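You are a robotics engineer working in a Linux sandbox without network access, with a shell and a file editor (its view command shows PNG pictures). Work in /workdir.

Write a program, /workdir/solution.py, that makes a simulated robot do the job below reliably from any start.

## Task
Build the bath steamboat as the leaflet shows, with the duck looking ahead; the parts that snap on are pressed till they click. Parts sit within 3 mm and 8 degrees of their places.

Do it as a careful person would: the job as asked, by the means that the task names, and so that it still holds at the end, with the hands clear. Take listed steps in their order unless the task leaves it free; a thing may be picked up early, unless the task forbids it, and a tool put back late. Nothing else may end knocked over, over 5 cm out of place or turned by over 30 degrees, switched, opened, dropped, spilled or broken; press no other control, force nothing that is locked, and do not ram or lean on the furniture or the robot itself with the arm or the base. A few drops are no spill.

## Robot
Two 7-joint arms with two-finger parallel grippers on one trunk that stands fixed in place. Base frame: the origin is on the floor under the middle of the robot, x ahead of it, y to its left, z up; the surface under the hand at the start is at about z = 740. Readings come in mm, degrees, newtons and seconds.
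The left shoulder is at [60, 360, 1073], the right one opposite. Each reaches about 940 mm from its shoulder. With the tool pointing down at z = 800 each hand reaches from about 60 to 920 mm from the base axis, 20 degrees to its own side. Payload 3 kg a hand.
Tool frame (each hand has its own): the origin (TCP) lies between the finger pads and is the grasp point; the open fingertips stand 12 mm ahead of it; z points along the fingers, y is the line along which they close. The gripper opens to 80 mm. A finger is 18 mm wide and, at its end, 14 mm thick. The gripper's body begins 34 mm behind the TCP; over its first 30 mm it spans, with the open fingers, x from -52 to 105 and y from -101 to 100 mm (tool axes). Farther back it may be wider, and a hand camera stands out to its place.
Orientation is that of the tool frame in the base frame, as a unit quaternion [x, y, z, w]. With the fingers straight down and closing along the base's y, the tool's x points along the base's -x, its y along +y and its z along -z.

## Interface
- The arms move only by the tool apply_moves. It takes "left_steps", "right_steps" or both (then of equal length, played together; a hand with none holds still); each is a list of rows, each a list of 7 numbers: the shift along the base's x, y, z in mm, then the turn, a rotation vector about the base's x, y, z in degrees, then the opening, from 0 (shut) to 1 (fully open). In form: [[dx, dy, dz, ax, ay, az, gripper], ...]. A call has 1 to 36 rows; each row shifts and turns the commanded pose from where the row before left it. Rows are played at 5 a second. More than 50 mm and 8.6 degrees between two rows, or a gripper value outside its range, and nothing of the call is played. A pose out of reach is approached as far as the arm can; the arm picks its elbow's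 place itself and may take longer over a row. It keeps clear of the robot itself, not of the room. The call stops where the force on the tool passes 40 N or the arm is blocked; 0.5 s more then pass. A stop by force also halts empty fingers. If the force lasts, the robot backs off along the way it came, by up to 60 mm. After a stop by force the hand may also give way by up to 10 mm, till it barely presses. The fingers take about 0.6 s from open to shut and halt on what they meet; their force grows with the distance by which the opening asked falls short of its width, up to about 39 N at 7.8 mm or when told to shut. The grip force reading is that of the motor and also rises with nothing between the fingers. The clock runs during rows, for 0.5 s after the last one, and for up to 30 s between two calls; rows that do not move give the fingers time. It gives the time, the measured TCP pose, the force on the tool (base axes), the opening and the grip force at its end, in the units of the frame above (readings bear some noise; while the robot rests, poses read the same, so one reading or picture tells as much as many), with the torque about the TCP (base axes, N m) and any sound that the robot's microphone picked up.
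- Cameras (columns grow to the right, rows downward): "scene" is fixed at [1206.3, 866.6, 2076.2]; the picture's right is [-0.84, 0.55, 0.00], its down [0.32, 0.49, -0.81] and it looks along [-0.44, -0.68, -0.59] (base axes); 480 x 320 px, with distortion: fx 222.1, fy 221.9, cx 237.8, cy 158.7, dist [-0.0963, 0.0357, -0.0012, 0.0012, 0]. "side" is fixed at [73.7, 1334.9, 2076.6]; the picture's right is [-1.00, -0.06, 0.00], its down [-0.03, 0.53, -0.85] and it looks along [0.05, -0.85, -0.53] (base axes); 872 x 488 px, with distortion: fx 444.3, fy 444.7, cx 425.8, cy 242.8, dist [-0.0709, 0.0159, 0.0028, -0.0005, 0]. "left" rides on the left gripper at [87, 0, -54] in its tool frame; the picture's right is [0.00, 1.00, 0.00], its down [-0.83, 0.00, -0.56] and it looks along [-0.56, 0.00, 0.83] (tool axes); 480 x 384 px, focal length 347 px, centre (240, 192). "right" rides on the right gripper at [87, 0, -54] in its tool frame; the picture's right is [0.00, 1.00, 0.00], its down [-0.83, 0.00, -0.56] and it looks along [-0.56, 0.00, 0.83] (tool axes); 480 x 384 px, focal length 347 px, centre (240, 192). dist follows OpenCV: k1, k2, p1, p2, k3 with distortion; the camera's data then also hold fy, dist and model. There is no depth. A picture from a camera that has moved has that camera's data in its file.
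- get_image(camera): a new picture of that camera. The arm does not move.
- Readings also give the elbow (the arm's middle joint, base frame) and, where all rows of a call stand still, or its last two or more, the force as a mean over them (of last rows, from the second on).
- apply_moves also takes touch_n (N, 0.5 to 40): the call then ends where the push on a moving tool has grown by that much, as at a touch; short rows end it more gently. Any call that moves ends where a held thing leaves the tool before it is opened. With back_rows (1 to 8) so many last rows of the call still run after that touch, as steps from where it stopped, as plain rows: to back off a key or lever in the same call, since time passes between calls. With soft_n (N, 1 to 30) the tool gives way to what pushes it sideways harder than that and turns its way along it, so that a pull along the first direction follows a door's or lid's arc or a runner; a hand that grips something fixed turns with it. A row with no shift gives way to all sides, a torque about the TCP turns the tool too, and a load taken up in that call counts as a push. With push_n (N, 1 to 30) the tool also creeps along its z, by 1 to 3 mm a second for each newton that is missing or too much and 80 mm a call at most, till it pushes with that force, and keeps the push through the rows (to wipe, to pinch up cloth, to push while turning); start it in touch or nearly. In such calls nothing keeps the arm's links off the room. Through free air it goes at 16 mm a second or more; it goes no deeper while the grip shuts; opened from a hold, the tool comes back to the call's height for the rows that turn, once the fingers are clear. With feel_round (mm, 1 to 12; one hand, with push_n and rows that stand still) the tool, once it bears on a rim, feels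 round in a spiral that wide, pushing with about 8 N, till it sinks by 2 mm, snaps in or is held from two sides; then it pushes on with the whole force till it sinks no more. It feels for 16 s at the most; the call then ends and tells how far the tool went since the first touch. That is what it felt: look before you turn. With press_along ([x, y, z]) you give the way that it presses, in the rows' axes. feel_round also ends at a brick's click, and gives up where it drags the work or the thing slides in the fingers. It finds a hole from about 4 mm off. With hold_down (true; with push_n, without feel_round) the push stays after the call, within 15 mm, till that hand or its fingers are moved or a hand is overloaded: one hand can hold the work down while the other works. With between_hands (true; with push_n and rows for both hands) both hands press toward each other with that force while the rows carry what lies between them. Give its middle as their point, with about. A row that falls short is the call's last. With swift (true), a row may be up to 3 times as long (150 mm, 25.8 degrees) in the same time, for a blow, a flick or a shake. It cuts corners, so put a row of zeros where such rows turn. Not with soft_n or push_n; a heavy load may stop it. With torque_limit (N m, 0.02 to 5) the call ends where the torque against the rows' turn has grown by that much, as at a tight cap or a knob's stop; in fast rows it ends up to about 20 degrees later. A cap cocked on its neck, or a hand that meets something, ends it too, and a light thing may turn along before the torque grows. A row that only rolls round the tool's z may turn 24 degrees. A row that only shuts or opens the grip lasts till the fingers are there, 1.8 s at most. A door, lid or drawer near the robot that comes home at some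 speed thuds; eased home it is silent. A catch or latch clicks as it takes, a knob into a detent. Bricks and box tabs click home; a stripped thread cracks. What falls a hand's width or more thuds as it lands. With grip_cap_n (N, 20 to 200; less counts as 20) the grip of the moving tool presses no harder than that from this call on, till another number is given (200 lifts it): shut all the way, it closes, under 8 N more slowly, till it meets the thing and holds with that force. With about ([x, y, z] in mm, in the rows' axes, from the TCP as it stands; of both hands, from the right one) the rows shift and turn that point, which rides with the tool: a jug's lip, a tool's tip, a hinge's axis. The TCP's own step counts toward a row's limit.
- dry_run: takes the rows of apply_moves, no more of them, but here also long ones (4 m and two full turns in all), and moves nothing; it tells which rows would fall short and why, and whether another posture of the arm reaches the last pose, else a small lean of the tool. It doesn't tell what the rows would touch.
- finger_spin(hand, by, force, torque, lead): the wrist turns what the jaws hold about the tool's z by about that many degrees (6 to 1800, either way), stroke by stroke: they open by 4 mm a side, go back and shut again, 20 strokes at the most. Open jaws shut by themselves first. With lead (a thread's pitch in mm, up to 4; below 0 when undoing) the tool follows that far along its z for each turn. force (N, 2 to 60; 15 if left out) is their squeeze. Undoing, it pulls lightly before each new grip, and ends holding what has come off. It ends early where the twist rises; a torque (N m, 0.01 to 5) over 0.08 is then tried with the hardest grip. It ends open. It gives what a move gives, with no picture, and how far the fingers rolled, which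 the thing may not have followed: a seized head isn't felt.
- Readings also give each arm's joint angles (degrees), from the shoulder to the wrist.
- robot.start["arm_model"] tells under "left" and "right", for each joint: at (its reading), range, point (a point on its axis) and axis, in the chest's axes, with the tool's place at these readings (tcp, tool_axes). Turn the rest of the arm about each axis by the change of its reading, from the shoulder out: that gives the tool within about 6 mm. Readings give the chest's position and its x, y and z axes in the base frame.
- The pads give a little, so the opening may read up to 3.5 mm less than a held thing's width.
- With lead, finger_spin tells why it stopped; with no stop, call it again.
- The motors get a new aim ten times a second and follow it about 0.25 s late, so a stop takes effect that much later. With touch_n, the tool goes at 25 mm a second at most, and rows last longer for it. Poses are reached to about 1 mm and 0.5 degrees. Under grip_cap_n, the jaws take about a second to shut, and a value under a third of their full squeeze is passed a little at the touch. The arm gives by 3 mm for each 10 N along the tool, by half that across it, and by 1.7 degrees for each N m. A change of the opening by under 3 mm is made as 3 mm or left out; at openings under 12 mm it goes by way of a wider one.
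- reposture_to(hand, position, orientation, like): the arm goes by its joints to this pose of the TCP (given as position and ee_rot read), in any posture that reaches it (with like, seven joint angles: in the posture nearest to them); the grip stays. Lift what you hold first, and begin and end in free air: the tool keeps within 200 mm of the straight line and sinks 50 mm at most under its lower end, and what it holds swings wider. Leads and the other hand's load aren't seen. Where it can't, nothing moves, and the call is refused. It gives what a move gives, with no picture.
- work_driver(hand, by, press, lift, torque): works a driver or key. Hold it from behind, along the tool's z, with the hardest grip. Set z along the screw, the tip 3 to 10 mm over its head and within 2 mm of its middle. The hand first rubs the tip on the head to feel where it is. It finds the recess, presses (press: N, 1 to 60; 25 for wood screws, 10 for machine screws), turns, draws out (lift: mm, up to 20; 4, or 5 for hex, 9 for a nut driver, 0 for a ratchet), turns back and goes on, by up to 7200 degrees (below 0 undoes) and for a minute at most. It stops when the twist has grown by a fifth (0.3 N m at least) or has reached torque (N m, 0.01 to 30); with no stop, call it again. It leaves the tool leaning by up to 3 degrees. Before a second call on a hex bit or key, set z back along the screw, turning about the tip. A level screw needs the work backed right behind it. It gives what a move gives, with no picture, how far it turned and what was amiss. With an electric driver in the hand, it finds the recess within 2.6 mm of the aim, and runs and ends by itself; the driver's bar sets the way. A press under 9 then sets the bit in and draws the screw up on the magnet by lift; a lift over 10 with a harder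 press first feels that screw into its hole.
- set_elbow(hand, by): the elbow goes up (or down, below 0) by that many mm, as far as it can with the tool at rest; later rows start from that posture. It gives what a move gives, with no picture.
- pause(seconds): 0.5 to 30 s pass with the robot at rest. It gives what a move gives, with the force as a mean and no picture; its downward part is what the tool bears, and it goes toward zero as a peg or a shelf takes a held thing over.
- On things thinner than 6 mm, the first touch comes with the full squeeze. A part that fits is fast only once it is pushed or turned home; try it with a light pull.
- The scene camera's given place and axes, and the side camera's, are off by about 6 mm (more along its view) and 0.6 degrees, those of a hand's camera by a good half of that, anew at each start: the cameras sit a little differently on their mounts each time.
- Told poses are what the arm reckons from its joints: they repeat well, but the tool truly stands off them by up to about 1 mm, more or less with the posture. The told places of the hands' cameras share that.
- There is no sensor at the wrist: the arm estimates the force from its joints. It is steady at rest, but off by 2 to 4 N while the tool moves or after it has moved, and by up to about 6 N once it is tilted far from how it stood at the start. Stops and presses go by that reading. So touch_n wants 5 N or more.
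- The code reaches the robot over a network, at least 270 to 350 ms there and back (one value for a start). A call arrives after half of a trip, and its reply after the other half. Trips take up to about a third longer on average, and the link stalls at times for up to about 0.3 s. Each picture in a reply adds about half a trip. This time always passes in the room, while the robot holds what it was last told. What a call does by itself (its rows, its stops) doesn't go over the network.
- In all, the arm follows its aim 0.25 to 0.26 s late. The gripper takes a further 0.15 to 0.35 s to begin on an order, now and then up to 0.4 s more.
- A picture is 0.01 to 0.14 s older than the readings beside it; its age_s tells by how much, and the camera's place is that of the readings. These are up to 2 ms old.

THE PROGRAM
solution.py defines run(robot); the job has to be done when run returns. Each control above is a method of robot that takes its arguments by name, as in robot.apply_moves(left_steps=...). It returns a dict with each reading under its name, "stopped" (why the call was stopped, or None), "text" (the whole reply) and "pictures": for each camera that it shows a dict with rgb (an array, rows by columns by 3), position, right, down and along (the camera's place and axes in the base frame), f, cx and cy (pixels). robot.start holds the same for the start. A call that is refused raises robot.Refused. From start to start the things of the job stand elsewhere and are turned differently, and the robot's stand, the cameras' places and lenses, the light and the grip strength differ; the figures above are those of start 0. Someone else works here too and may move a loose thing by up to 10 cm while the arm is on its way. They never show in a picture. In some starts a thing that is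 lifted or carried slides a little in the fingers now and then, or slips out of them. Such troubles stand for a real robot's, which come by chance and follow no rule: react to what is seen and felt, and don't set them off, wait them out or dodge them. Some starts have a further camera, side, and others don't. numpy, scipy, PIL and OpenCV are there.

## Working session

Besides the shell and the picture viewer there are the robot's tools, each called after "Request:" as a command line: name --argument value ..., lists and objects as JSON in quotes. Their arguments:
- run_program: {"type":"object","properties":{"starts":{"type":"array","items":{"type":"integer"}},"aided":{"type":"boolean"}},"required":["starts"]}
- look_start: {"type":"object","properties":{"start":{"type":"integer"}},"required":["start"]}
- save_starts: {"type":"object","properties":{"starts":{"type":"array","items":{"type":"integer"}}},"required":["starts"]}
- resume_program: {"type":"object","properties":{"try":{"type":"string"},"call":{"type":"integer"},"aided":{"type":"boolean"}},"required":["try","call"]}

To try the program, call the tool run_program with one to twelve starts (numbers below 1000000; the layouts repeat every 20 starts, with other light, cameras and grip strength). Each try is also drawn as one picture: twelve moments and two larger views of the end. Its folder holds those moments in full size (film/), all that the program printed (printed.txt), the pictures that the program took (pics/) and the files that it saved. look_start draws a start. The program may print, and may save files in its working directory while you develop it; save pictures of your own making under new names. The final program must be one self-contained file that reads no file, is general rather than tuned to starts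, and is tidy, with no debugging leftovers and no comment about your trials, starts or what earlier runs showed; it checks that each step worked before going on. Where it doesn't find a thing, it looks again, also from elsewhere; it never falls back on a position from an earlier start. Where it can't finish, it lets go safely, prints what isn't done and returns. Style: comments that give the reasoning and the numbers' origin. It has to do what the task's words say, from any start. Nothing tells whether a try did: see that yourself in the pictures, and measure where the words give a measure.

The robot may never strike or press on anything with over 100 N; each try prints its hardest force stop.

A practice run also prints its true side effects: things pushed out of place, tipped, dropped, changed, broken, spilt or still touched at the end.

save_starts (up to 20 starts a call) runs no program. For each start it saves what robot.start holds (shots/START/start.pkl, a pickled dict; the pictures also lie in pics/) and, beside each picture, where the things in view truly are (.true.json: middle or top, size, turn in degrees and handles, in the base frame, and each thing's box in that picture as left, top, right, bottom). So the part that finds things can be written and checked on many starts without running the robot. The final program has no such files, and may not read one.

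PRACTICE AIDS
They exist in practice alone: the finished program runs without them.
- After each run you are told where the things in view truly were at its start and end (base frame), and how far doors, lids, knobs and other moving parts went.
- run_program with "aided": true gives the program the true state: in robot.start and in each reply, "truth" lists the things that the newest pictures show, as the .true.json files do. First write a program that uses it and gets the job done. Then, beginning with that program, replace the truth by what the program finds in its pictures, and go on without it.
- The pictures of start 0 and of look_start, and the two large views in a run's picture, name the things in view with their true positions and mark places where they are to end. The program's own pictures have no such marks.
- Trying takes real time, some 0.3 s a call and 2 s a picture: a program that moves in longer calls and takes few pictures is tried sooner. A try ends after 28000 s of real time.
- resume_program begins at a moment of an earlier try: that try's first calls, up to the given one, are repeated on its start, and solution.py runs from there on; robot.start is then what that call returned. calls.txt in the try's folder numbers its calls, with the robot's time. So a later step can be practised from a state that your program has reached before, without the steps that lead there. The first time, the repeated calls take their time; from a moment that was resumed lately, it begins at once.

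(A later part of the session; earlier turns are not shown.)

```bash
cd /workdir && cat src/a_geom.py src/b_parts.py
```

```text
import collections
import functools
import itertools

import cv2
import numpy as np
from scipy.spatial import ConvexHull
from scipy.spatial.transform import Rotation

# ======================================================================================
# Poses (4 x 4 matrices, mm and degrees) and shapes made of convex solids
# ======================================================================================

X, Y, Z = np.eye(3)


def unit(v):
    v = np.asarray(v, float)
    return v / np.maximum(np.linalg.norm(v, axis=-1, keepdims=True), 1e-12)


def pose(place=(0, 0, 0), axes=None):
    T = np.eye(4)
    T[:3, 3] = place
    if axes is not None:
        T[:3, :3] = axes
    return T


def shift(x=0.0, y=0.0, z=0.0):
    return pose((x, y, z))


def turn(axis, degrees):
    return pose(axes=Rotation.from_rotvec(unit(axis) * degrees, degrees=True).as_matrix())


def inv(T):
    return pose(-T[:3, :3].T @ T[:3, 3], T[:3, :3].T)


def apply(T, points):
    return np.asarray(points, float) @ T[:3, :3].T + T[:3, 3]


def rotvec(T):
    return Rotation.from_matrix(T[..., :3, :3]).as_rotvec(degrees=True)


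def nudge(T, step):
    """T, shifted by step[:3] and turned by the rotation vector step[3:] about its own origin."""
    return pose(T[:3, 3] + step[:3], Rotation.from_rotvec(step[3:], degrees=True).as_matrix() @ T[:3, :3])


def difference(A, B):
    """The step that nudges B onto A."""
    return np.r_[A[:3, 3] - B[:3, 3], rotvec(A @ inv(B))]


def gap(A, B):
    """How far two poses are apart: (mm, degrees)."""
    step = difference(A, B)
    return np.linalg.norm(step[:3]), np.linalg.norm(step[3:])


def angle_between(a, b):
    return np.degrees(np.arccos(np.clip((unit(a) * unit(b)).sum(-1), -1, 1)))


def heading(v):
    return np.degrees(np.arctan2(v[1], v[0]))


def box(xs, ys, zs):
    return np.array(list(itertools.product(xs, ys, zs)), float)


def prism(outline, zs):
    return np.array([(x, y, z) for z in zs for x, y in outline], float)


def block(half_x, half_y, height, chamfer):
    """A box that stands on the origin, with all its edges chamfered."""
    return np.vstack([box((-half_x + a, half_x - a), (-half_y + b, half_y - b), (c, height - c))
                      for a, b, c in chamfer * (1 - np.eye(3))])


def plate(outline, ys):
    """A prism along y; its outline is given as (x, z)."""
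    return prism(outline, ys)[:, [0, 2, 1]]


def oblong(x, half_x, half_y):
    return [(x - half_x, -half_y), (x + half_x, -half_y), (x + half_x, half_y), (x - half_x, half_y)]


def inset(outline, by):
    """A convex, counter-clockwise outline with each of its sides moved inward."""
    along = unit(np.roll(outline, -1, 0) - np.array(outline))
    inward = along[:, ::-1] * [-1, 1]
    before = np.roll(inward, 1, 0)
    return outline + by * (inward + before) / (1 + (inward * before).sum(1))[:, None]


def walls(colour, outline, thick, zs):
    inner = inset(outline, thick)
    return [(colour, prism([outline[k - 1], outline[k], inner[k], inner[k - 1]], zs)) for k in range(len(outline))]


def lathe(*profile, at=(0, 0), sides=20):
    """A solid of revolution about z through the (radius, z) points of its profile."""
    a = np.arange(sides) * 2 * np.pi / sides
    grow = 1 + (np.pi / sides) ** 2 / 3          # the polygon gets the circle's mean width
    return np.vstack([np.c_[at[0] + r * grow * np.cos(a), at[1] + r * grow * np.sin(a), np.full(sides, z)]
                      for r, z in profile])


def rod(radius, z0, z1, **options):
    return lathe((radius, z0), (radius, z1), **options)


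def egg(centre, radii, bands=10):
    up = (np.arange(bands) + 0.5) * np.pi / bands
    ball = lathe(*zip(np.sin(up), np.cos(up)), sides=2 * bands)
    return ball * (1 + (np.pi / 2 / bands) ** 2 / 3) * radii + centre


class Shape:
    """A rigid thing: convex solids, each given as (colour, corner points).

    The solids numbered in `vague` only stand in for finer detail, so their edges are not used."""
    samples = 500                # about so many points of its edges are looked at in a picture

    def __init__(self, solids, spacing=1.5, vague=()):
        self.colours = [colour for colour, _ in solids]
        self.solids = [np.asarray(points, float) for _, points in solids]
        self.corners = np.vstack(self.solids)
        self.centres = np.array([points.mean(0) for points in self.solids])
        self.splits = np.cumsum([len(points) for points in self.solids])[:-1]
        planes, edges, first = [], [], 0
        for k, points in enumerate(self.solids):
            hull = ConvexHull(points)
            _, some, face_of = np.unique(np.round(hull.equations, 4) + 0.0, axis=0,
                                         return_index=True, return_inverse=True)
            base = sum(map(len, planes))
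            planes.append(hull.equations[some])
            for i, neighbours in enumerate(hull.neighbors):
                for corner, j in enumerate(neighbours):
                    if i < j and face_of[i] != face_of[j] and k not in vague:
                        ends = first + np.delete(hull.simplices[i], corner)
                        edges.append((*ends, base + face_of[i], base + face_of[j], k))
            first += len(points)
        self.plane_start = np.cumsum([0] + [len(p) for p in planes])[:-1]
        self.planes = np.vstack(planes)
        self.middle = (self.corners.min(0) + self.corners.max(0)) / 2
        self.radius = np.linalg.norm(self.corners - self.middle, axis=1).max()
        self._sample_edges(np.array(edges), spacing)

    def _sample_edges(self, edges, spacing):
        a, b = self.corners[edges[:, 0]], self.corners[edges[:, 1]]
        length = np.linalg.norm(b - a, axis=1)
        count = np.maximum(1, np.round(length / spacing)).astype(int)
        which = np.repeat(np.arange(len(edges)), count)
        part = np.concatenate([(np.arange(n) + 0.5) / n for n in count])
        points = a[which] + (b - a)[which] * part[:, None]
        n1, n2 = self.planes[edges[which, 2], :3], self.planes[edges[which, 3], :3]
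        solid = edges[which, 4]
        # Where two solids of one colour meet flush, or one is buried in another, no edge shows.
        same = np.equal.outer(self.colours, self.colours)[solid] & (solid[:, None] != np.arange(len(self.solids)))
        sharp = (n1 * n2).sum(1) < 0.8
        def within(offset): return ((self.depths(points + 0.2 * offset) < 0) & same).any(1)
        flush = sharp & (within(n1 - n2) | within(n2 - n1)) & ~within(n1 + n2)
        keep = ~flush & (self.depths(points).min(1) > -0.25)
        self.edge = dict(point=points, along=unit(b - a)[which], n1=n1, n2=n2, sharp=sharp,
                         length=(length / count)[which])
        self.edge = {key: value[keep] for key, value in self.edge.items()}

    @functools.lru_cache(None)
    def skin(self, spacing):
        """Points all over the surface, about `spacing` apart; corners come first and so are kept."""
        points = [self.corners]
        for solid in self.solids:
            for triangle in solid[ConvexHull(solid).simplices]:
                steps = int(2 * np.ptp(triangle, axis=0).max() / spacing) + 1
                i, j = np.tril_indices(steps + 1)
                points.append(np.c_[j, i - j, steps - i] @ triangle / steps)
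        points = np.vstack(points)
        points = points[np.unique(np.round(points / spacing), axis=0, return_index=True)[1]]
        return points[self.depths(points).min(1) > -0.5]

    def depths(self, points):
        """For each point and solid: about how far the point is outside (below 0: inside)."""
        return np.maximum.reduceat(points @ self.planes[:, :3].T + self.planes[:, 3], self.plane_start, axis=1)

    def hides(self, eye, points, shrink=0.12):
        """Which points have one of the solids between them and the eye (all in the shape's frame)."""
        hidden = np.zeros(len(points), bool)
        rays = points - eye
        t = np.clip(rays @ (self.middle - eye) / (rays * rays).sum(1), 0, 1)
        near = np.linalg.norm(eye + t[:, None] * rays - self.middle, axis=1) < self.radius
        if near.any():
            start = (self.planes[:, :3] @ eye + self.planes[:, 3] + shrink).astype('f')
            rate = (rays[near] @ self.planes[:, :3].T).astype('f')
            rate[rate == 0] = 1e-9
            t = -start / rate
            enter = np.maximum.reduceat(np.where(rate < 0, t, 0), self.plane_start, axis=1)
            leave = np.minimum.reduceat(np.where(rate > 0, t, 1), self.plane_start, axis=1)
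            hidden[near] = (np.maximum(enter, 0) < np.minimum(leave, 1)).any(1)
        return hidden
# ======================================================================================
# The kit. All sizes were measured on the parts. Each part has x toward the bow, z up as
# it sits on the boat, and its origin in the middle of its underside (the wheel: of its axle).
# ======================================================================================

TABLE = 740.0                 # the table top's height, as the task gives it
TRAY_FLOOR = 4.0              # above the table
BOTH = (1, -1)


def dot(radius, T):
    """A hole or a window: a dark spot on a face."""
    return 'black', apply(T, rod(radius, -0.3, 0.05, sides=16))


def bow(stern, shoulder):
    """The outline that hull and deck share."""
    half = [(stern, -40), (shoulder, -40), (shoulder + 39.8, -26)]
    return half + [(shoulder + 64.6, 0)] + [(x, -y) for x, y in half[::-1]]


def hull_solids():
    outline = bow(-76, 54.4)
    solids = [('red', np.vstack([prism(inset(outline, 4), [0]), prism(outline, [6])])),
              *walls('red', outline, 3.1, (6, 34)),
              ('red', box((-14.9, -11.8), (-37, 37), (6, 34))),           # bulkhead
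              ('red', prism(oblong(-44, 22.7, 19.6), (6, 12.8))),         # the motor's pocket
              ('red', prism(oblong(29, 28, 13), (6, 10.2)))]              # the ballast's pocket
    for side in BOTH:
        fork = (30 * side, 37 * side)
        solids += [('red', plate([(-119, 18), (-76, 14), (-76, 27), (-119, 27)], fork)),
                   ('red', plate([(-119, 27), (-109.6, 27), (-109.6, 35), (-113, 40), (-119, 40)], fork)),
                   ('red', plate([(-76, 27), (-102.4, 27), (-102.4, 35), (-99, 40), (-91.5, 40), (-76, 34)], fork)),
                   ('white', box((-71.2, 52.5), (39.7 * side, 40.3 * side), (21.3, 27.7)))]
    return solids


def deck_solids():
    outline = bow(-67, 2.3)
    return [('brown', prism(outline, (5.9, 10))), ('brown', prism(inset(outline, 3.3), (0, 5.9))),
            ('brown', prism(oblong(-28, 31.5, 19.6), (10, 20.9))),
            ('brown', rod(6.9, 10, 20, at=(35, 0))), ('brown', lathe((4, 20), (4, 30), (3, 31), at=(35, 0)))]


def cabin_solids():
    solids = [*walls('white', oblong(0, 35, 23), 3, (0, 26.8)), ('blue', prism(oblong(0, 35, 23), (26.8, 30))),
              ('blue', prism(oblong(18, 10.6, 13.6), (30, 37)))]
    for side in BOTH:
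        solids += [('blue', lathe((4.9, 30), (4.9, 40), (3.9, 41), at=(-21, 12 * side)))]
        solids += [dot(4.8, shift(x, 23 * side, 15) @ turn(X, -90 * side)) for x in (-20, 0, 20)]
    return solids


def motor_solids():
    return [('green', block(19, 16, 24, 0.7)), ('steel', rod(5.8, 24, 36)),
            ('steel', lathe((2.9, 36), (2.9, 45), (2, 46)))]


def wheel_solids():
    solids = [('steel', rod(3, -41, 41, sides=12)), ('orange', rod(23, -20, 20))]       # axle, paddles
    for side in BOTH:
        solids += [('orange', rod(26, 20 * side, 23 * side, sides=32)),
                   ('orange', lathe((7, 23 * side), (7, 26.5 * side), (5, 29 * side)))]
    return solids


def ring_solids():
    around = np.arange(12) * np.pi / 6
    section = np.c_[13 + 5.3 * np.cos(around), np.zeros(12), 5 + 5.15 * np.sin(around)]
    return [('white' if k // 2 % 2 else 'orange', np.vstack([apply(turn(Z, 22.5 * j), section) for j in (k, k + 1)]))
            for k in range(16)]


def duck_solids():
    return [('yellow', rod(12, 0, 12)), ('yellow', egg((-1, 0, 15.4), (18, 13.6, 10.1), 8)),
            ('yellow', egg((7, 0, 29.8), 9.4, 7)), ('blue', rod(6.8, 36.2, 40.6, at=(6.2, 0), sides=14)),
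            ('orange', egg((18, 0, 27.8), (5.7, 5.5, 2.1), 5)), dot(4.3, turn(X, 180))]


def winder_solids():
    wing = np.array([(0, 10.9), (7, 11.5), (16.3, 15.8), (17.1, 22.8), (14.7, 26.5), (11, 26.7), (0, 22.7)])
    return [('yellow', rod(6.9, 0, 10.9)), *[('yellow', plate(wing * [side, 1], (-2.5, 2.5))) for side in BOTH],
            dot(3.2, turn(X, 180))]


def house_solids():
    solids = [('black', prism(oblong(0, 10.5, 13.5), (10, 17.7))),         # the shade inside
              *walls('yellow', oblong(0, 14, 17), 3, (0, 27.7))]
    for side in BOTH:
        solids += [('black', box((-8.8, 8.8), (16.7 * side, 17.2 * side), (13.6, 23.4))),
                   ('black', box((13.7 * side, 14.2 * side), (-12, 12), (13.6, 23.4)))]
    return solids


def roof_solids():
    return [('red', prism(oblong(0, 16.9, 20.9), (6.2, 10))), ('red', prism(oblong(0, 10.6, 13.6), (0, 6.2))),
            ('red', rod(7.9, 10, 23.7)), dot(3.3, shift(z=23.7))]


def stack_solids():
    return [('red', rod(8.6, 0, 34)), ('black', rod(9, 34, 43.8)), dot(5.3, turn(X, 180))]


def mast_solids():
    return [('white', rod(3, 0, 16, sides=14)), ('white', rod(6.4, 16, 29.3)), ('white', rod(3, 29.3, 69.5, sides=14)),
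            ('green', plate([(-2, 49.5), (-2, 68), (-26, 59.2)], (-1, 1)))]


def rim_solids(colour):
    outline = [(x * 134.7 - x * 9 * (1 - np.cos(a)), y * 129.7 - y * 9 * (1 - np.sin(a)))
               for x, y in ((1, 1), (-1, 1), (-1, -1), (1, -1)) for a in np.radians([0, 45, 90])[::x * y]]
    return walls(colour, outline, 2.6, (3, 11.6))


def ballast_solids():
    return [('steel', block(25, 10, 16, 1))]


class Part(Shape):
    """A part of the kit.

    seat: its place in the hull's frame. twins: the turns that leave it as it was. rests: the ways it
    can lie, first the `usual` ones and then those in which a fall may leave it."""

    def __init__(self, name, solids, seat, folds=1, flips=False, usual=(np.eye(4),), tumbles=True, vague=()):
        super().__init__(solids, vague=vague)
        self.name, self.seat, self.round, self.usual = name, seat, folds > 4, len(usual)
        about_middle = [shift(*self.middle * Z) @ turn(X, a) @ shift(*-self.middle * Z) for a in (0, 180)[:1 + flips]]
        self.twins = [turn(Z, 360 * k / folds) @ flip for flip in about_middle for k in range(folds)]
        self.rests = list(usual)
        for rest in [np.eye(4), turn(Y, 90), turn(Y, -90), turn(X, 90), turn(X, -90), turn(X, 180)] * tumbles:
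            if all((rest @ twin)[2, :3] @ other[2, :3] < 0.8 for twin in self.twins for other in self.rests):
                self.rests.append(rest)

    def twin_near(self, T, other):
        """Of the poses that look like T, the one that is turned most like the other."""
        return max((T @ twin for twin in self.twins), key=lambda A: (A[:3, :3] * other[:3, :3]).sum())


ROUND = 24                    # a round part is tried every 15 degrees

HULL = Part('hull', hull_solids(), np.eye(4), tumbles=False)
MOTOR = Part('motor', motor_solids(), shift(-44, 0, 6), folds=2)
BALLAST = Part('ballast', ballast_solids(), shift(29, 0, 6), folds=2, flips=True)
WHEEL = Part('wheel', wheel_solids(), shift(-106, 0, 30) @ turn(X, 90), folds=ROUND, flips=True,
             usual=[turn(X, 90)], tumbles=False, vague=[1])
DECK = Part('deck', deck_solids(), shift(52, 0, 29))
RING = Part('ring', ring_solids(), shift(87, 0, 39), folds=4, tumbles=False)
DUCK = Part('duck', duck_solids(), shift(87, 0, 50), usual=[np.eye(4), turn(X, 100), turn(X, -100)])
WINDER = Part('winder', winder_solids(), shift(-44, 0, 42), folds=2, usual=[np.eye(4), turn(X, 104)])
CABIN = Part('cabin', cabin_solids(), shift(24, 0, 39))
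STACKS = [Part('stack', stack_solids(), shift(3, 12 * side, 69), folds=ROUND, usual=[np.eye(4), turn(X, 90)])
          for side in BOTH]
HOUSE = Part('wheelhouse', house_solids(), shift(42, 0, 69), folds=2, vague=[0])
ROOF = Part('roof', roof_solids(), shift(42, 0, 91), folds=2)
MAST = Part('mast', mast_solids(), shift(42, 0, 99), usual=[np.eye(4), turn(X, 95), turn(X, -95)])


@functools.lru_cache(2)
class Boat(Part):
    """The hull with these parts on it, to be looked for and fitted as one."""
    samples = 1200

    def __init__(self, *parts):
        self.parts = HULL, *parts
        Part.__init__(self, 'boat', [(colour, apply(part.seat, solid)) for part in self.parts
                                     for colour, solid in zip(part.colours, part.solids)], np.eye(4), tumbles=False)

    def _sample_edges(self, *_):
        def seated(part, key):
            values = part.edge[key]
            return values if values.ndim == 1 else values @ part.seat[:3, :3].T + part.seat[:3, 3] * (key == 'point')
        self.edge = {key: np.concatenate([seated(part, key) for part in self.parts]) for key in HULL.edge}


# The trays' rims, each with the peg or socket that it has for a part to stand on.
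TRAYS = dict(grey=Shape([*rim_solids('grey'), ('grey', rod(3, 4, 14, at=(-5, -85)))], spacing=4),
             blue=Shape([*rim_solids('blue'), ('blue', rod(7.5, 4, 18.5, at=(85, -85)))], spacing=4))

# The leaflet's steps. Each part goes onto a host, which it overlaps by `depth` mm once it is home.
Step = collections.namedtuple('Step', 'host depth snaps')
STEPS = {MOTOR: Step(HULL, 7, False), BALLAST: Step(HULL, 4.5, False), WHEEL: Step(HULL, 13, False),
         DECK: Step(HULL, 5.5, True), RING: Step(DECK, 21, False), DUCK: Step(DECK, 10, True),
         WINDER: Step(MOTOR, 10, True), CABIN: Step(DECK, 11, True), **dict.fromkeys(STACKS, Step(CABIN, 11, True)),
         HOUSE: Step(CABIN, 7, True), ROOF: Step(HOUSE, 6, True), MAST: Step(ROOF, 14.7, True)}

# Where the pads can take each part: a point between them, the line they close along (None: any line across z),
# the width there, a cost for second choices, and how far the point is moved toward the hand.
Hold = collections.namedtuple('Hold', 'point across width cost lead', defaults=(0, 0))
HOLDS = {HULL: [Hold((-13.4, 0, 28), X, 3.1)],
         MOTOR: [Hold((0, 0, 20), Y, 32), Hold((0, 0, 20), X, 38, 0.5)],
         BALLAST: [Hold((0, 0, 8), Y, 20, lead=4), Hold((0, 0, 8), X, 50, 1, lead=4), Hold((0, 0, 8), Z, 16, 2, lead=4)],
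         WHEEL: [Hold((0, 0, 0), Z, 46, lead=21)],
         DECK: [Hold((-12, 0, 18), Y, 39.2)],
         RING: [Hold((0, 0, 5), None, 36.6)],
         DUCK: [Hold((-1, 0, 15.4), Y, 27.2), Hold((-1, 0, 15.4), X, 36, 0.5), Hold((5, 0, 20.3), Z, 40.6, 1.5)],
         WINDER: [Hold((0, 0, 20), Y, 5), Hold((0, 0, 20), X, 34.2, 1), Hold((0, 0, 4), None, 13.8, 0.5)],
         CABIN: [Hold((0, 0, 25), Y, 46), Hold((0, 0, 25), X, 70, 2)],
         **dict.fromkeys(STACKS, [Hold((0, 0, 10), None, 17.2, 0.2), Hold((0, 0, 33), None, 17.6),
                                  Hold((0, 0, 21.9), Z, 43.8, 1, lead=5)]),
         HOUSE: [Hold((0, 0, 24), Y, 34), Hold((0, 0, 24), X, 28)],
         ROOF: [Hold((0, 0, 8), X, 33.8), Hold((0, 0, 8), Y, 41.8), Hold((0, 0, 19), None, 15.8, 0.5)],
         MAST: [Hold((0, 0, 21), None, 12.8), Hold((0, 0, 44), Y, 6), Hold((0, 0, 39), None, 6, 1), Hold((0, 0, 5), None, 6, 1)]}


# The gripper in the tool frame, as its cameras show it and within the bounds that the task gives.
def finger_solids(opening, fuller=0.0):
    def section(half_x, inner, outer, z, side):
        return box((-half_x - fuller, half_x + fuller), side * (opening / 2 + np.array([inner - fuller, outer + fuller])), [z])
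    return [('black', np.vstack([section(*a, side), section(*b, side)])) for side in BOTH for a, b in (
        [(8.8, 0, 14.5, 12 + fuller), (8.8, 0, 15, -6)], [(9, 6, 15, -6), (10.5, 16, 26, -24)],
        [(11, 10, 26, -24), (11, 10, 26, -36)])]


PALM = Shape([('white', box((-20, 20), (-101, 101), (-34, -135))), ('black', box((-52, -20), (-18, 18), (-46, -81))),
              ('black', plate([(74, -62), (90, -51), (107, -69), (90, -85), (74, -80)], (-15, 15))),      # camera
              ('black', plate([(20, -95), (78, -66), (84, -80), (20, -112)], (-7, 7))),                   # its stalk
              ('white', rod(46, -105, -220, sides=16))], spacing=50)
```

```bash
cd /workdir && cat src/c_see.py src/c_seek.py
```

```text
# ======================================================================================
# Pictures, and fitting shapes to their edges
# ======================================================================================

# The hand camera's nominal pose in the tool frame (columns: right, down, along).
CAMERA = pose((86.7, 0, -53.9), Rotation.from_matrix([[0, -0.827, -0.562], [1, 0, 0], [0, -0.562, 0.827]]).as_matrix())


# What each colour may look like once the picture is balanced on the table's wood:
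# the ranges of hue (degrees), saturation, brightness (the wood's is 1) and lead over the grey around.
WOOD = np.array([1.19, 1.0, 0.73])
ANY = (-999, 999)
COLOURS = dict(red=((-18, 12), (0.25, 2), (0.1, 9)), orange=((9, 35), (0.5, 2), (0.1, 9)),
               brown=((14, 28), (0.33, 2), (0.1, 9)), yellow=((34, 68), (0.5, 2), (0.1, 9)),
               green=((85, 175), (0.18, 2), (0.1, 9)), blue=((195, 240), (0.3, 2), (0.1, 9)),
               white=(ANY, (-1, 0.19), (0.55, 9), (1.2, 999)), steel=(ANY, (-1, 0.19), (0.45, 9), (1.2, 999)),
               grey=(ANY, (-1, 0.24), (0.1, 9)), black=(ANY, ANY, (-1, 0.42)),
               wood=((24, 66), (0.23, 0.58), (0.5, 9)))
PALETTE = list(COLOURS)


def wood_colour(views):
    """The mean colour of the table top in these pictures, leaving out what is too bright to tell."""
    rgb = np.vstack([view.rgb[::4, ::4] for view in views])
    hue, saturation, value = cv2.split(cv2.cvtColor(rgb.astype('f'), cv2.COLOR_RGB2HSV))
    return np.median(rgb[(abs(hue - 42) < 18) & (abs(saturation - 0.33) < 0.22) & (abs(value - 180) < 70)], axis=0)


class View:
    """One picture with the place of its camera."""

    def __init__(self, picture, arm, opening):
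        self.rgb, self.arm = picture['rgb'], arm
        axes = np.array([picture['right'], picture['down'], picture['along']]).T
        self.told = pose(picture['position'], Rotation.from_matrix(axes).as_matrix())
        self.opening = round(float(opening))
        self.f, self.centre = picture['f'], np.array([picture['cx'], picture['cy']]) - 0.5
        self.size = np.array(self.rgb.shape[1::-1])
        # Colour counts for more than brightness, since shadows change the brightness alone.
        rgb = np.sqrt(self.rgb.astype('f') / 255 + 0.02)
        grey = rgb.mean(2, keepdims=True)
        self.tones = cv2.GaussianBlur(grey + 2.0 * (rgb - grey), (0, 0), 0.6)

    @property
    def camera(self):
        return self.arm.level @ self.told @ self.arm.mount

    @property
    def tool(self):
        return self.arm.level @ self.told @ inv(CAMERA)

    @property
    def screens(self):
        """What is always in the way of this view."""
        return [(fingers(self.opening), self.tool)]

    def match(self):
        """For each colour: how well each pixel matches it, from 0 to 1."""
        rgb = (self.rgb * WOOD / WOOD[0] / self.arm.wood).astype('f')
        # In sunlight red and then green run into their ceiling; they are made up as if for wood.
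        clipped = (self.rgb > 248) & (self.rgb[..., 2:] < 245)
        for k in (1, 0):
            rgb[..., k] = np.maximum(rgb[..., k], clipped[..., k] * rgb[..., k + 1] * WOOD[k] / WOOD[k + 1])
        hue, saturation, value = cv2.split(cv2.cvtColor(cv2.GaussianBlur(rgb, (0, 0), 0.6), cv2.COLOR_RGB2HSV))
        # Steel and white differ from the grey tray by being brighter than the grey around them.
        window = (int(70 * self.scale(self.on_level(self.centre, TABLE)[0])) | 1,) * 2
        grey = np.float32(saturation < 0.22)
        lead = value * (cv2.blur(grey, window) + 0.3) / (cv2.blur(value * grey, window) + 0.12)
        channels = (hue + 60) % 360 - 60 - 6 * clipped[..., 0], saturation + 0.07 * clipped[..., 1], value, lead
        return {name: np.prod([np.clip(np.minimum(x - low, high - x) / blur + 0.5, 0, 1, dtype='f')
                               for x, (low, high), blur in zip(channels, ranges, (4, 0.1, 0.3, 0.2))], axis=0)
                for name, ranges in COLOURS.items()}

    def scale(self, point):
        """Pixels for each mm at this point."""
        return self.f / max(apply(inv(self.camera), point)[2], 1.0)

    def paint(self, things, size=None, origin=0, zoom=1.0):
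        """Draws things (shape, pose), far solids first; a pixel gets 1 + its colour's number.

        This is done three times as fine, since a polygon's border pixels are all filled."""
        canvas = np.zeros(3 * np.array(size or self.rgb.shape[:2]), np.uint8)
        for shape, T in things:
            local = apply(inv(self.camera) @ T, shape.corners)
            pixels = (local[:, :2] / np.maximum(local[:, 2:], 5.0) * self.f + self.centre - origin) * zoom
            outlines = np.split(np.int32(16 * (3 * pixels + 1)), shape.splits)
            for k in np.argsort(-np.linalg.norm(apply(T, shape.centres) - self.camera[:3, 3], axis=1)):
                cv2.fillConvexPoly(canvas, cv2.convexHull(outlines[k]), 1 + PALETTE.index(shape.colours[k]), shift=4)
        return canvas[1::3, 1::3]

    def project(self, points):
        local = apply(inv(self.camera), points)
        return local[..., :2] / np.maximum(local[..., 2:], 1e-3) * self.f + self.centre

    def shows(self, pixels, border=3):
        return ((pixels > border) & (pixels < self.size - 1 - border)).all(-1)

    def on_level(self, pixels, z):
        """Where the rays through these pixels meet the height z."""
        rays = np.c_[(np.reshape(pixels, (-1, 2)) - self.centre) / self.f, np.ones(np.size(pixels) // 2)]
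        rays = rays @ self.camera[:3, :3].T
        return self.camera[:3, 3] + rays * ((z - self.camera[2, 3]) / np.minimum(rays[:, 2], -1e-3))[:, None]


def sample(image, pixels):
    flat = pixels.reshape(len(pixels), -1, 2).astype('f')
    values = cv2.remap(image, flat, None, cv2.INTER_LINEAR, borderMode=cv2.BORDER_REPLICATE)
    return values.reshape(pixels.shape[:-1] + image.shape[2:])


class Edges:
    """The edges that a shape shows in a view, and the steps of colour found across them."""

    def __init__(self, view, shape, T, reach, screens=()):
        edge, eye = shape.edge, apply(inv(T), view.camera[:3, 3])
        to_eye = unit(eye - edge['point'])
        front1, front2 = (edge['n1'] * to_eye).sum(1), (edge['n2'] * to_eye).sum(1)
        outline = (front1 > 0) != (front2 > 0)
        crease = edge['sharp'] & (np.minimum(front1, front2) > 0.15)
        index = np.flatnonzero((outline | crease) & view.shows(view.project(apply(T, edge['point']))))
        stride = max(1, len(index) // shape.samples)
        index = index[::stride]
        index = index[~shape.hides(eye, edge['point'][index])]
        for other, place in screens:
            to_other = inv(place) @ T
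            index = index[~other.hides(apply(to_other, eye), apply(to_other, edge['point'][index]))]
        self.view, self.index, self.local, self.outline = view, index, edge['point'][index], outline[index]
        self.pixel = view.project(apply(T, self.local))
        along = view.project(apply(T, self.local + 0.1 * edge['along'][index])) - self.pixel
        self.length = np.linalg.norm(along, axis=1) * 10 * edge['length'][index] * stride       # px of edge
        along = unit(along)
        outward = view.project(apply(T, self.local + 0.1 * (edge['n1'] + edge['n2'])[index])) - self.pixel
        self.normal = along[:, ::-1] * [1, -1]
        self.normal *= np.where((self.normal * outward).sum(1) < 0, -1, 1)[:, None]
        self.offset, self.strength = np.zeros((2, len(index), 1))
        if len(index):
            self._find_steps(along, int(np.ceil(reach)))

    def _find_steps(self, along, reach):
        """Keeps the three strongest steps on each normal, to a fraction of a pixel."""
        across = np.arange(-reach - 2, reach + 3)
        grid = (self.pixel[:, None, None] + across[:, None, None] * self.normal[:, None, None]
                + np.array([-1.5, 0, 1.5])[:, None] * along[:, None, None])
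        profile = sample(self.view.tones, grid).mean(2)
        slope = np.linalg.norm(profile[:, 2:] - profile[:, :-2], axis=2)
        before, here, after = slope[:, :-2], slope[:, 1:-1], slope[:, 2:]
        peak = np.where((here >= before) & (here > after), here, 0)
        fine = across[2:-2] + 0.5 * (before - after) / np.minimum(before - 2 * here + after, -1e-6)
        best = np.argsort(-peak, axis=1)[:, :3]
        peak = np.take_along_axis(peak, best, 1)
        self.offset = np.where(peak > 0, np.take_along_axis(fine, best, 1), 0)
        # Grain makes steps of about 0.02, a real edge 0.1 and more.
        self.strength = peak ** 2 / (peak ** 2 + 0.07 ** 2) * np.sqrt(peak / (peak[:, :1] + 1e-6))

    def misses(self, T, spread):
        """For the pose T: how far each edge is from the step it likely belongs to (px), and how surely."""
        moved = ((self.view.project(apply(T, self.local)) - self.pixel) * self.normal).sum(1)
        miss = self.offset - moved[:, None]
        odds = self.strength * np.exp(-0.5 * (miss / spread) ** 2)
        total = odds.sum(1) + 1e-9
        return (odds * miss).sum(1) / total, total / (total + 0.3)

    def slopes(self, T):
        """Pixels along the normals for each mm that the points move, and the points themselves."""
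        world = apply(T, self.local)
        local = apply(inv(self.view.camera), world)
        depth = local[:, 2:]
        rate = np.c_[self.normal, -(self.normal * local[:, :2]).sum(1) / depth[:, 0]] * self.view.f / depth
        return rate @ self.view.camera[:3, :3].T, world


def step_slopes(rate, points, origin):
    """Pixels for each of the six parts of a step about origin (see nudge)."""
    return np.c_[rate, np.radians(np.cross(points - origin, rate))]


@functools.lru_cache(None)
def fingers(opening):
    return Shape(finger_solids(opening, fuller=1), spacing=100)


def fit(shape, T, views, prior, reaches, others=(), arm=None):
    """Moves the shape till its edges lie on those in the pictures.

    prior(T) gives what is known besides, as (slopes, misses) in units of its own doubt. `reaches` are the
    distances (mm) that are searched, one after the other; `others` are things (shape, pose) that may hide it.
    The arm's reckoning is off by up to 1 mm with its posture, so each view but the first may be shifted a bit.
    With an arm, the place of that arm's camera on its mount is fitted as well.
    Gives the pose and, for each view, the share of the edges that were found in it."""
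    slips = np.zeros((len(views), 3))
    doubt = np.r_[3, 3, 6, 0.4, 0.4, 0.4, [0.01] * 3, [0.3 if arm else 0.6] * (slips.size - 3)]     # mount, views
    for reach in reaches:
        edges = []
        for view, slip in zip(views, slips):
            pixels = max(reach * view.scale(apply(T, shape.middle)), 2.0)
            edges.append((Edges(view, shape, shift(*slip) @ T, pixels, [*view.screens, *others]), 0.4 * pixels))
        for _ in range(4):
            slopes, misses = prior(T)
            off = np.r_[difference(arm.mount, np.eye(4)) if arm else np.zeros(6), slips.ravel()]
            rows = [np.c_[slopes, np.zeros((len(misses), len(doubt))), misses],
                    np.c_[np.zeros((len(doubt), 6)), np.diag(1 / doubt), -off / doubt]]
            for k, (edge, spread) in enumerate(edges):
                miss, sure = edge.misses(shift(*slips[k]) @ T, spread)
                rate, points = edge.slopes(T)
                camera = edge.view.camera
                mount = -step_slopes(rate, points, camera[:3, 3]) @ np.kron(np.eye(2), camera[:3, :3]) * bool(arm)
                # Neighbours err alike: 12 px of edge count as one measurement.
                weight = np.sqrt(sure * edge.length / 12) / (0.2 + 0.5 * spread)
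                rows.append(np.c_[step_slopes(rate, points, T[:3, 3]), mount, np.kron(np.eye(len(views))[k], rate), miss]
                            * weight[:, None])
            rows = np.vstack(rows)
            step = np.linalg.solve(rows[:, :-1].T @ rows[:, :-1], rows[:, :-1].T @ rows[:, -1])
            T, slips = nudge(T, step[:6]), slips + step[12:].reshape(-1, 3)
            if arm:
                arm.mount = arm.mount @ nudge(np.eye(4), step[6:12])
    return T, np.array([edge.length @ edge.misses(shift(*slip) @ T, 1.0)[1] / max(edge.length.sum(), 10)
                        for (edge, _), slip in zip(edges, slips)])


def near(T0, doubt, frame=None):
    """A prior for fit(): the pose is T0, give or take `doubt` (mm and degrees, along the frame's axes)."""
    slopes = np.kron(np.eye(2), (T0 if frame is None else frame)[:3, :3].T) / np.array(doubt, float)[:, None]
    return lambda T: (slopes, slopes @ difference(T0, T))


# ======================================================================================
# Finding parts
# ======================================================================================

def resting(T0, shape, floor):
    """A prior for fit(): the shape is about at T0, lies on the floor, and is level if it stands or can roll.

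    Both give way if the pictures disagree, as for a part that leans on a rim."""
    loose = near(T0, [20, 20, 10, 15, 15, 20])

    def prior(T):
        corners = apply(T, shape.corners)
        above = corners[:, 2] - floor(corners)
        lowest = above.argmin()
        axis = T[:3, 2]
        stands = abs(axis[2]) > 0.9
        askew = np.degrees(np.cross(axis, unit(axis * (Z if stands else X + Y))))
        weights = 1 / np.hypot([0.7, 0.6, 0.6], [0.2 * above[lowest], *[0.3 * np.linalg.norm(askew)] * 2])
        weights[1:] *= stands or shape.round
        slopes = np.vstack([step_slopes(Z[None], corners[[lowest]], T[:3, 3]), np.eye(6)[3:5]])
        return (np.vstack([loose(T)[0], slopes * weights[:, None]]),
                np.r_[loose(T)[1], np.r_[-above[lowest], askew[:2]] * weights])
    return prior


class Evidence:
    """How much each pixel of a view speaks for each colour of a part: the log of how much likelier
    it is as that colour than as a sample of its surroundings. What other things cover counts a bit against.

    A fallen part may lie on top of other things, so these then cover only where their own colours show."""

    def __init__(self, view, part, others, fallen=True):
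        self.view, self.part = view, part
        self.scale = view.scale(view.on_level(view.centre, TABLE)[0])
        painted = view.paint(others)
        if fallen:
            painted = sum(cv2.dilate(np.uint8(painted == 1 + k), np.ones((5, 5))) * (view.match[colour] > 0.4)
                          for k, colour in enumerate(PALETTE))
        self.open = cv2.dilate(painted + view.paint(view.screens), np.ones((3, 3))) == 0
        window = (int(4 * part.radius * self.scale) | 1,) * 2
        self.maps = {}
        for colour in set(part.colours):
            match = view.match[colour]
            stray = 0.25 if colour == 'steel' else 0.1           # steel may mirror anything
            odds = ((1 - stray) * match + stray) / (0.7 * cv2.blur(match * self.open, window) + 0.3)
            self.maps[1 + PALETTE.index(colour)] = np.where(self.open, np.log(odds), -0.1).astype('f')

    def weigh(self, T):
        """For the part at T: the evidence (in mm² of sure pixels), the share of pixels that match, and the share seen."""
        view, part = self.view, self.part
        painted = view.paint([(part, T)])
        scale = view.scale(apply(T, part.middle))
        total = sum(values[painted == label].sum() for label, values in self.maps.items())
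        matched = sum(view.match[PALETTE[label - 1]][(painted == label) & self.open].sum() for label in self.maps)
        seen = np.count_nonzero(painted[self.open])
        inside = view.shows(view.project(apply(T, part.corners)), 0).mean()
        return total / scale ** 2, matched / max(seen, 1), inside * seen / max(np.count_nonzero(painted), 1)

    def seeds(self):
        """The pixels around which the part's colours gather, as (strength, pixel). All of them beat one alone."""
        spread = min(0.45 * self.part.radius, 25) * self.scale
        density = sum(np.sqrt(cv2.GaussianBlur(np.maximum(values, 0), (0, 0), spread, borderType=cv2.BORDER_CONSTANT))
                      for label, values in self.maps.items() if PALETTE[label - 1] != 'black')
        peaks = (density == cv2.dilate(density, np.ones((int(3 * spread) | 1,) * 2))) & (density > 0.3)
        return [(density[v, u], np.array([u, v], float)) for v, u in zip(*np.nonzero(peaks))]

    def guesses(self, pixel, floor, fallen):
        """Tries the part at every rest and heading around the pixel. Gives the best few as (odds, pose)."""
        view, part = self.view, self.part
        spot = landing(view, pixel, floor)
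        half, slack = 26, 14                             # px of a drawing, in which the part's radius is 22
        zoom = 22 / (part.radius * view.scale(spot))
        warp = np.c_[np.eye(2) * zoom, half + slack - pixel * zoom]
        around = {label: cv2.warpAffine(cv2.GaussianBlur(values, (0, 0), 0.4 / zoom), warp,
                                        (2 * (half + slack) + 1,) * 2, borderValue=-0.1)
                  for label, values in self.maps.items()}
        found = []
        for number, rest in enumerate(part.rests if fallen else part.rests[:part.usual]):
            height = -apply(rest, part.corners - part.middle)[:, 2].min()
            middle = view.on_level(pixel, floor(spot[None])[0] + height)[0]
            folds = sum(np.allclose((rest @ twin)[2, :3], rest[2, :3]) for twin in part.twins)
            tries = []
            for yaw in np.arange(0, 360 / folds, 10):
                T = shift(*middle) @ turn(Z, yaw) @ rest @ shift(*-part.middle)
                drawn = view.paint([(part, T)], (2 * half + 1,) * 2, pixel - half / zoom, zoom)
                sums = sum(cv2.matchTemplate(values, (drawn == label).astype('f'), cv2.TM_CCORR)
                           for label, values in around.items())
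                _, best, _, at = cv2.minMaxLoc(sums)
                moved = view.on_level(pixel + (np.array(at) - slack) / zoom, middle[2])[0] - middle
                tries.append((best, 1.0 if number < part.usual else 0.35, shift(*moved) @ T))
            sums = np.array([best for best, _, _ in tries])
            found += [tries[k] for k in np.flatnonzero((sums >= np.roll(sums, 1)) & (sums >= np.roll(sums, -1)))]
        found.sort(key=lambda guess: -guess[0] * guess[1])
        return [(odds, T) for best, odds, T in found[:6] if best > max(0.6 * found[0][0], 20)]


def off_centre(view, point):
    """How far out in the picture a point is: 0 in the middle, 1 at the border or behind a finger."""
    to_tool = inv(view.tool)
    behind = view.screens[0][0].hides(apply(to_tool, view.camera[:3, 3]), apply(to_tool, [point]), shrink=-3)[0]
    return max(abs(view.project(point) / view.size * 2 - 1).max(), behind)


def landing(view, pixel, floor):
    """Where a part would be that shows at this pixel: about 15 mm above the first floor that its ray meets."""
    heights = TABLE + np.arange(135, 14, -4)
    points = view.on_level(np.tile(pixel, (len(heights), 1)), heights)
    return points[np.argmax(heights <= floor(points) + 15)]


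def search(part, views, others, floor, allowed, fallen=True):
    """Looks for a part in these views, wherever allowed(point). Gives its likeliest pose, or None.

    Every view that shows a place well has its say, since glare may rob the part of its colour in one."""
    seeds, evidence = [], {view: Evidence(view, part, others, fallen) for view in views}
    for view in views:
        for density, pixel in evidence[view].seeds():
            spot = landing(view, pixel, floor)
            if allowed(spot) and off_centre(view, spot) < max(0.92, min(off_centre(v, spot) for v in views) + 0.1):
                seeds.append((density * (2 - off_centre(view, spot)), pixel, view))
    best, found = 0, None
    for _, pixel, view in sorted(seeds, key=lambda seed: -seed[0])[:16]:
        for odds, T in evidence[view].guesses(pixel, floor, fallen):
            showing = [view] + [v for v in views if v is not view and off_centre(v, apply(T, part.middle)) < 0.85]
            T, edges = fit(part, T, showing, resting(T, part, floor), (3 + part.radius / 12, 4, 2.5, 1.5), others)
            amount, matched, seen = evidence[view].weigh(T)
            quality = odds * amount * edges.mean() ** 2
            if quality > best and edges[0] > 0.48 and matched > 0.5 and seen > 0.4 and allowed(apply(T, part.middle)):
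                best, found = quality, T
    return found
```

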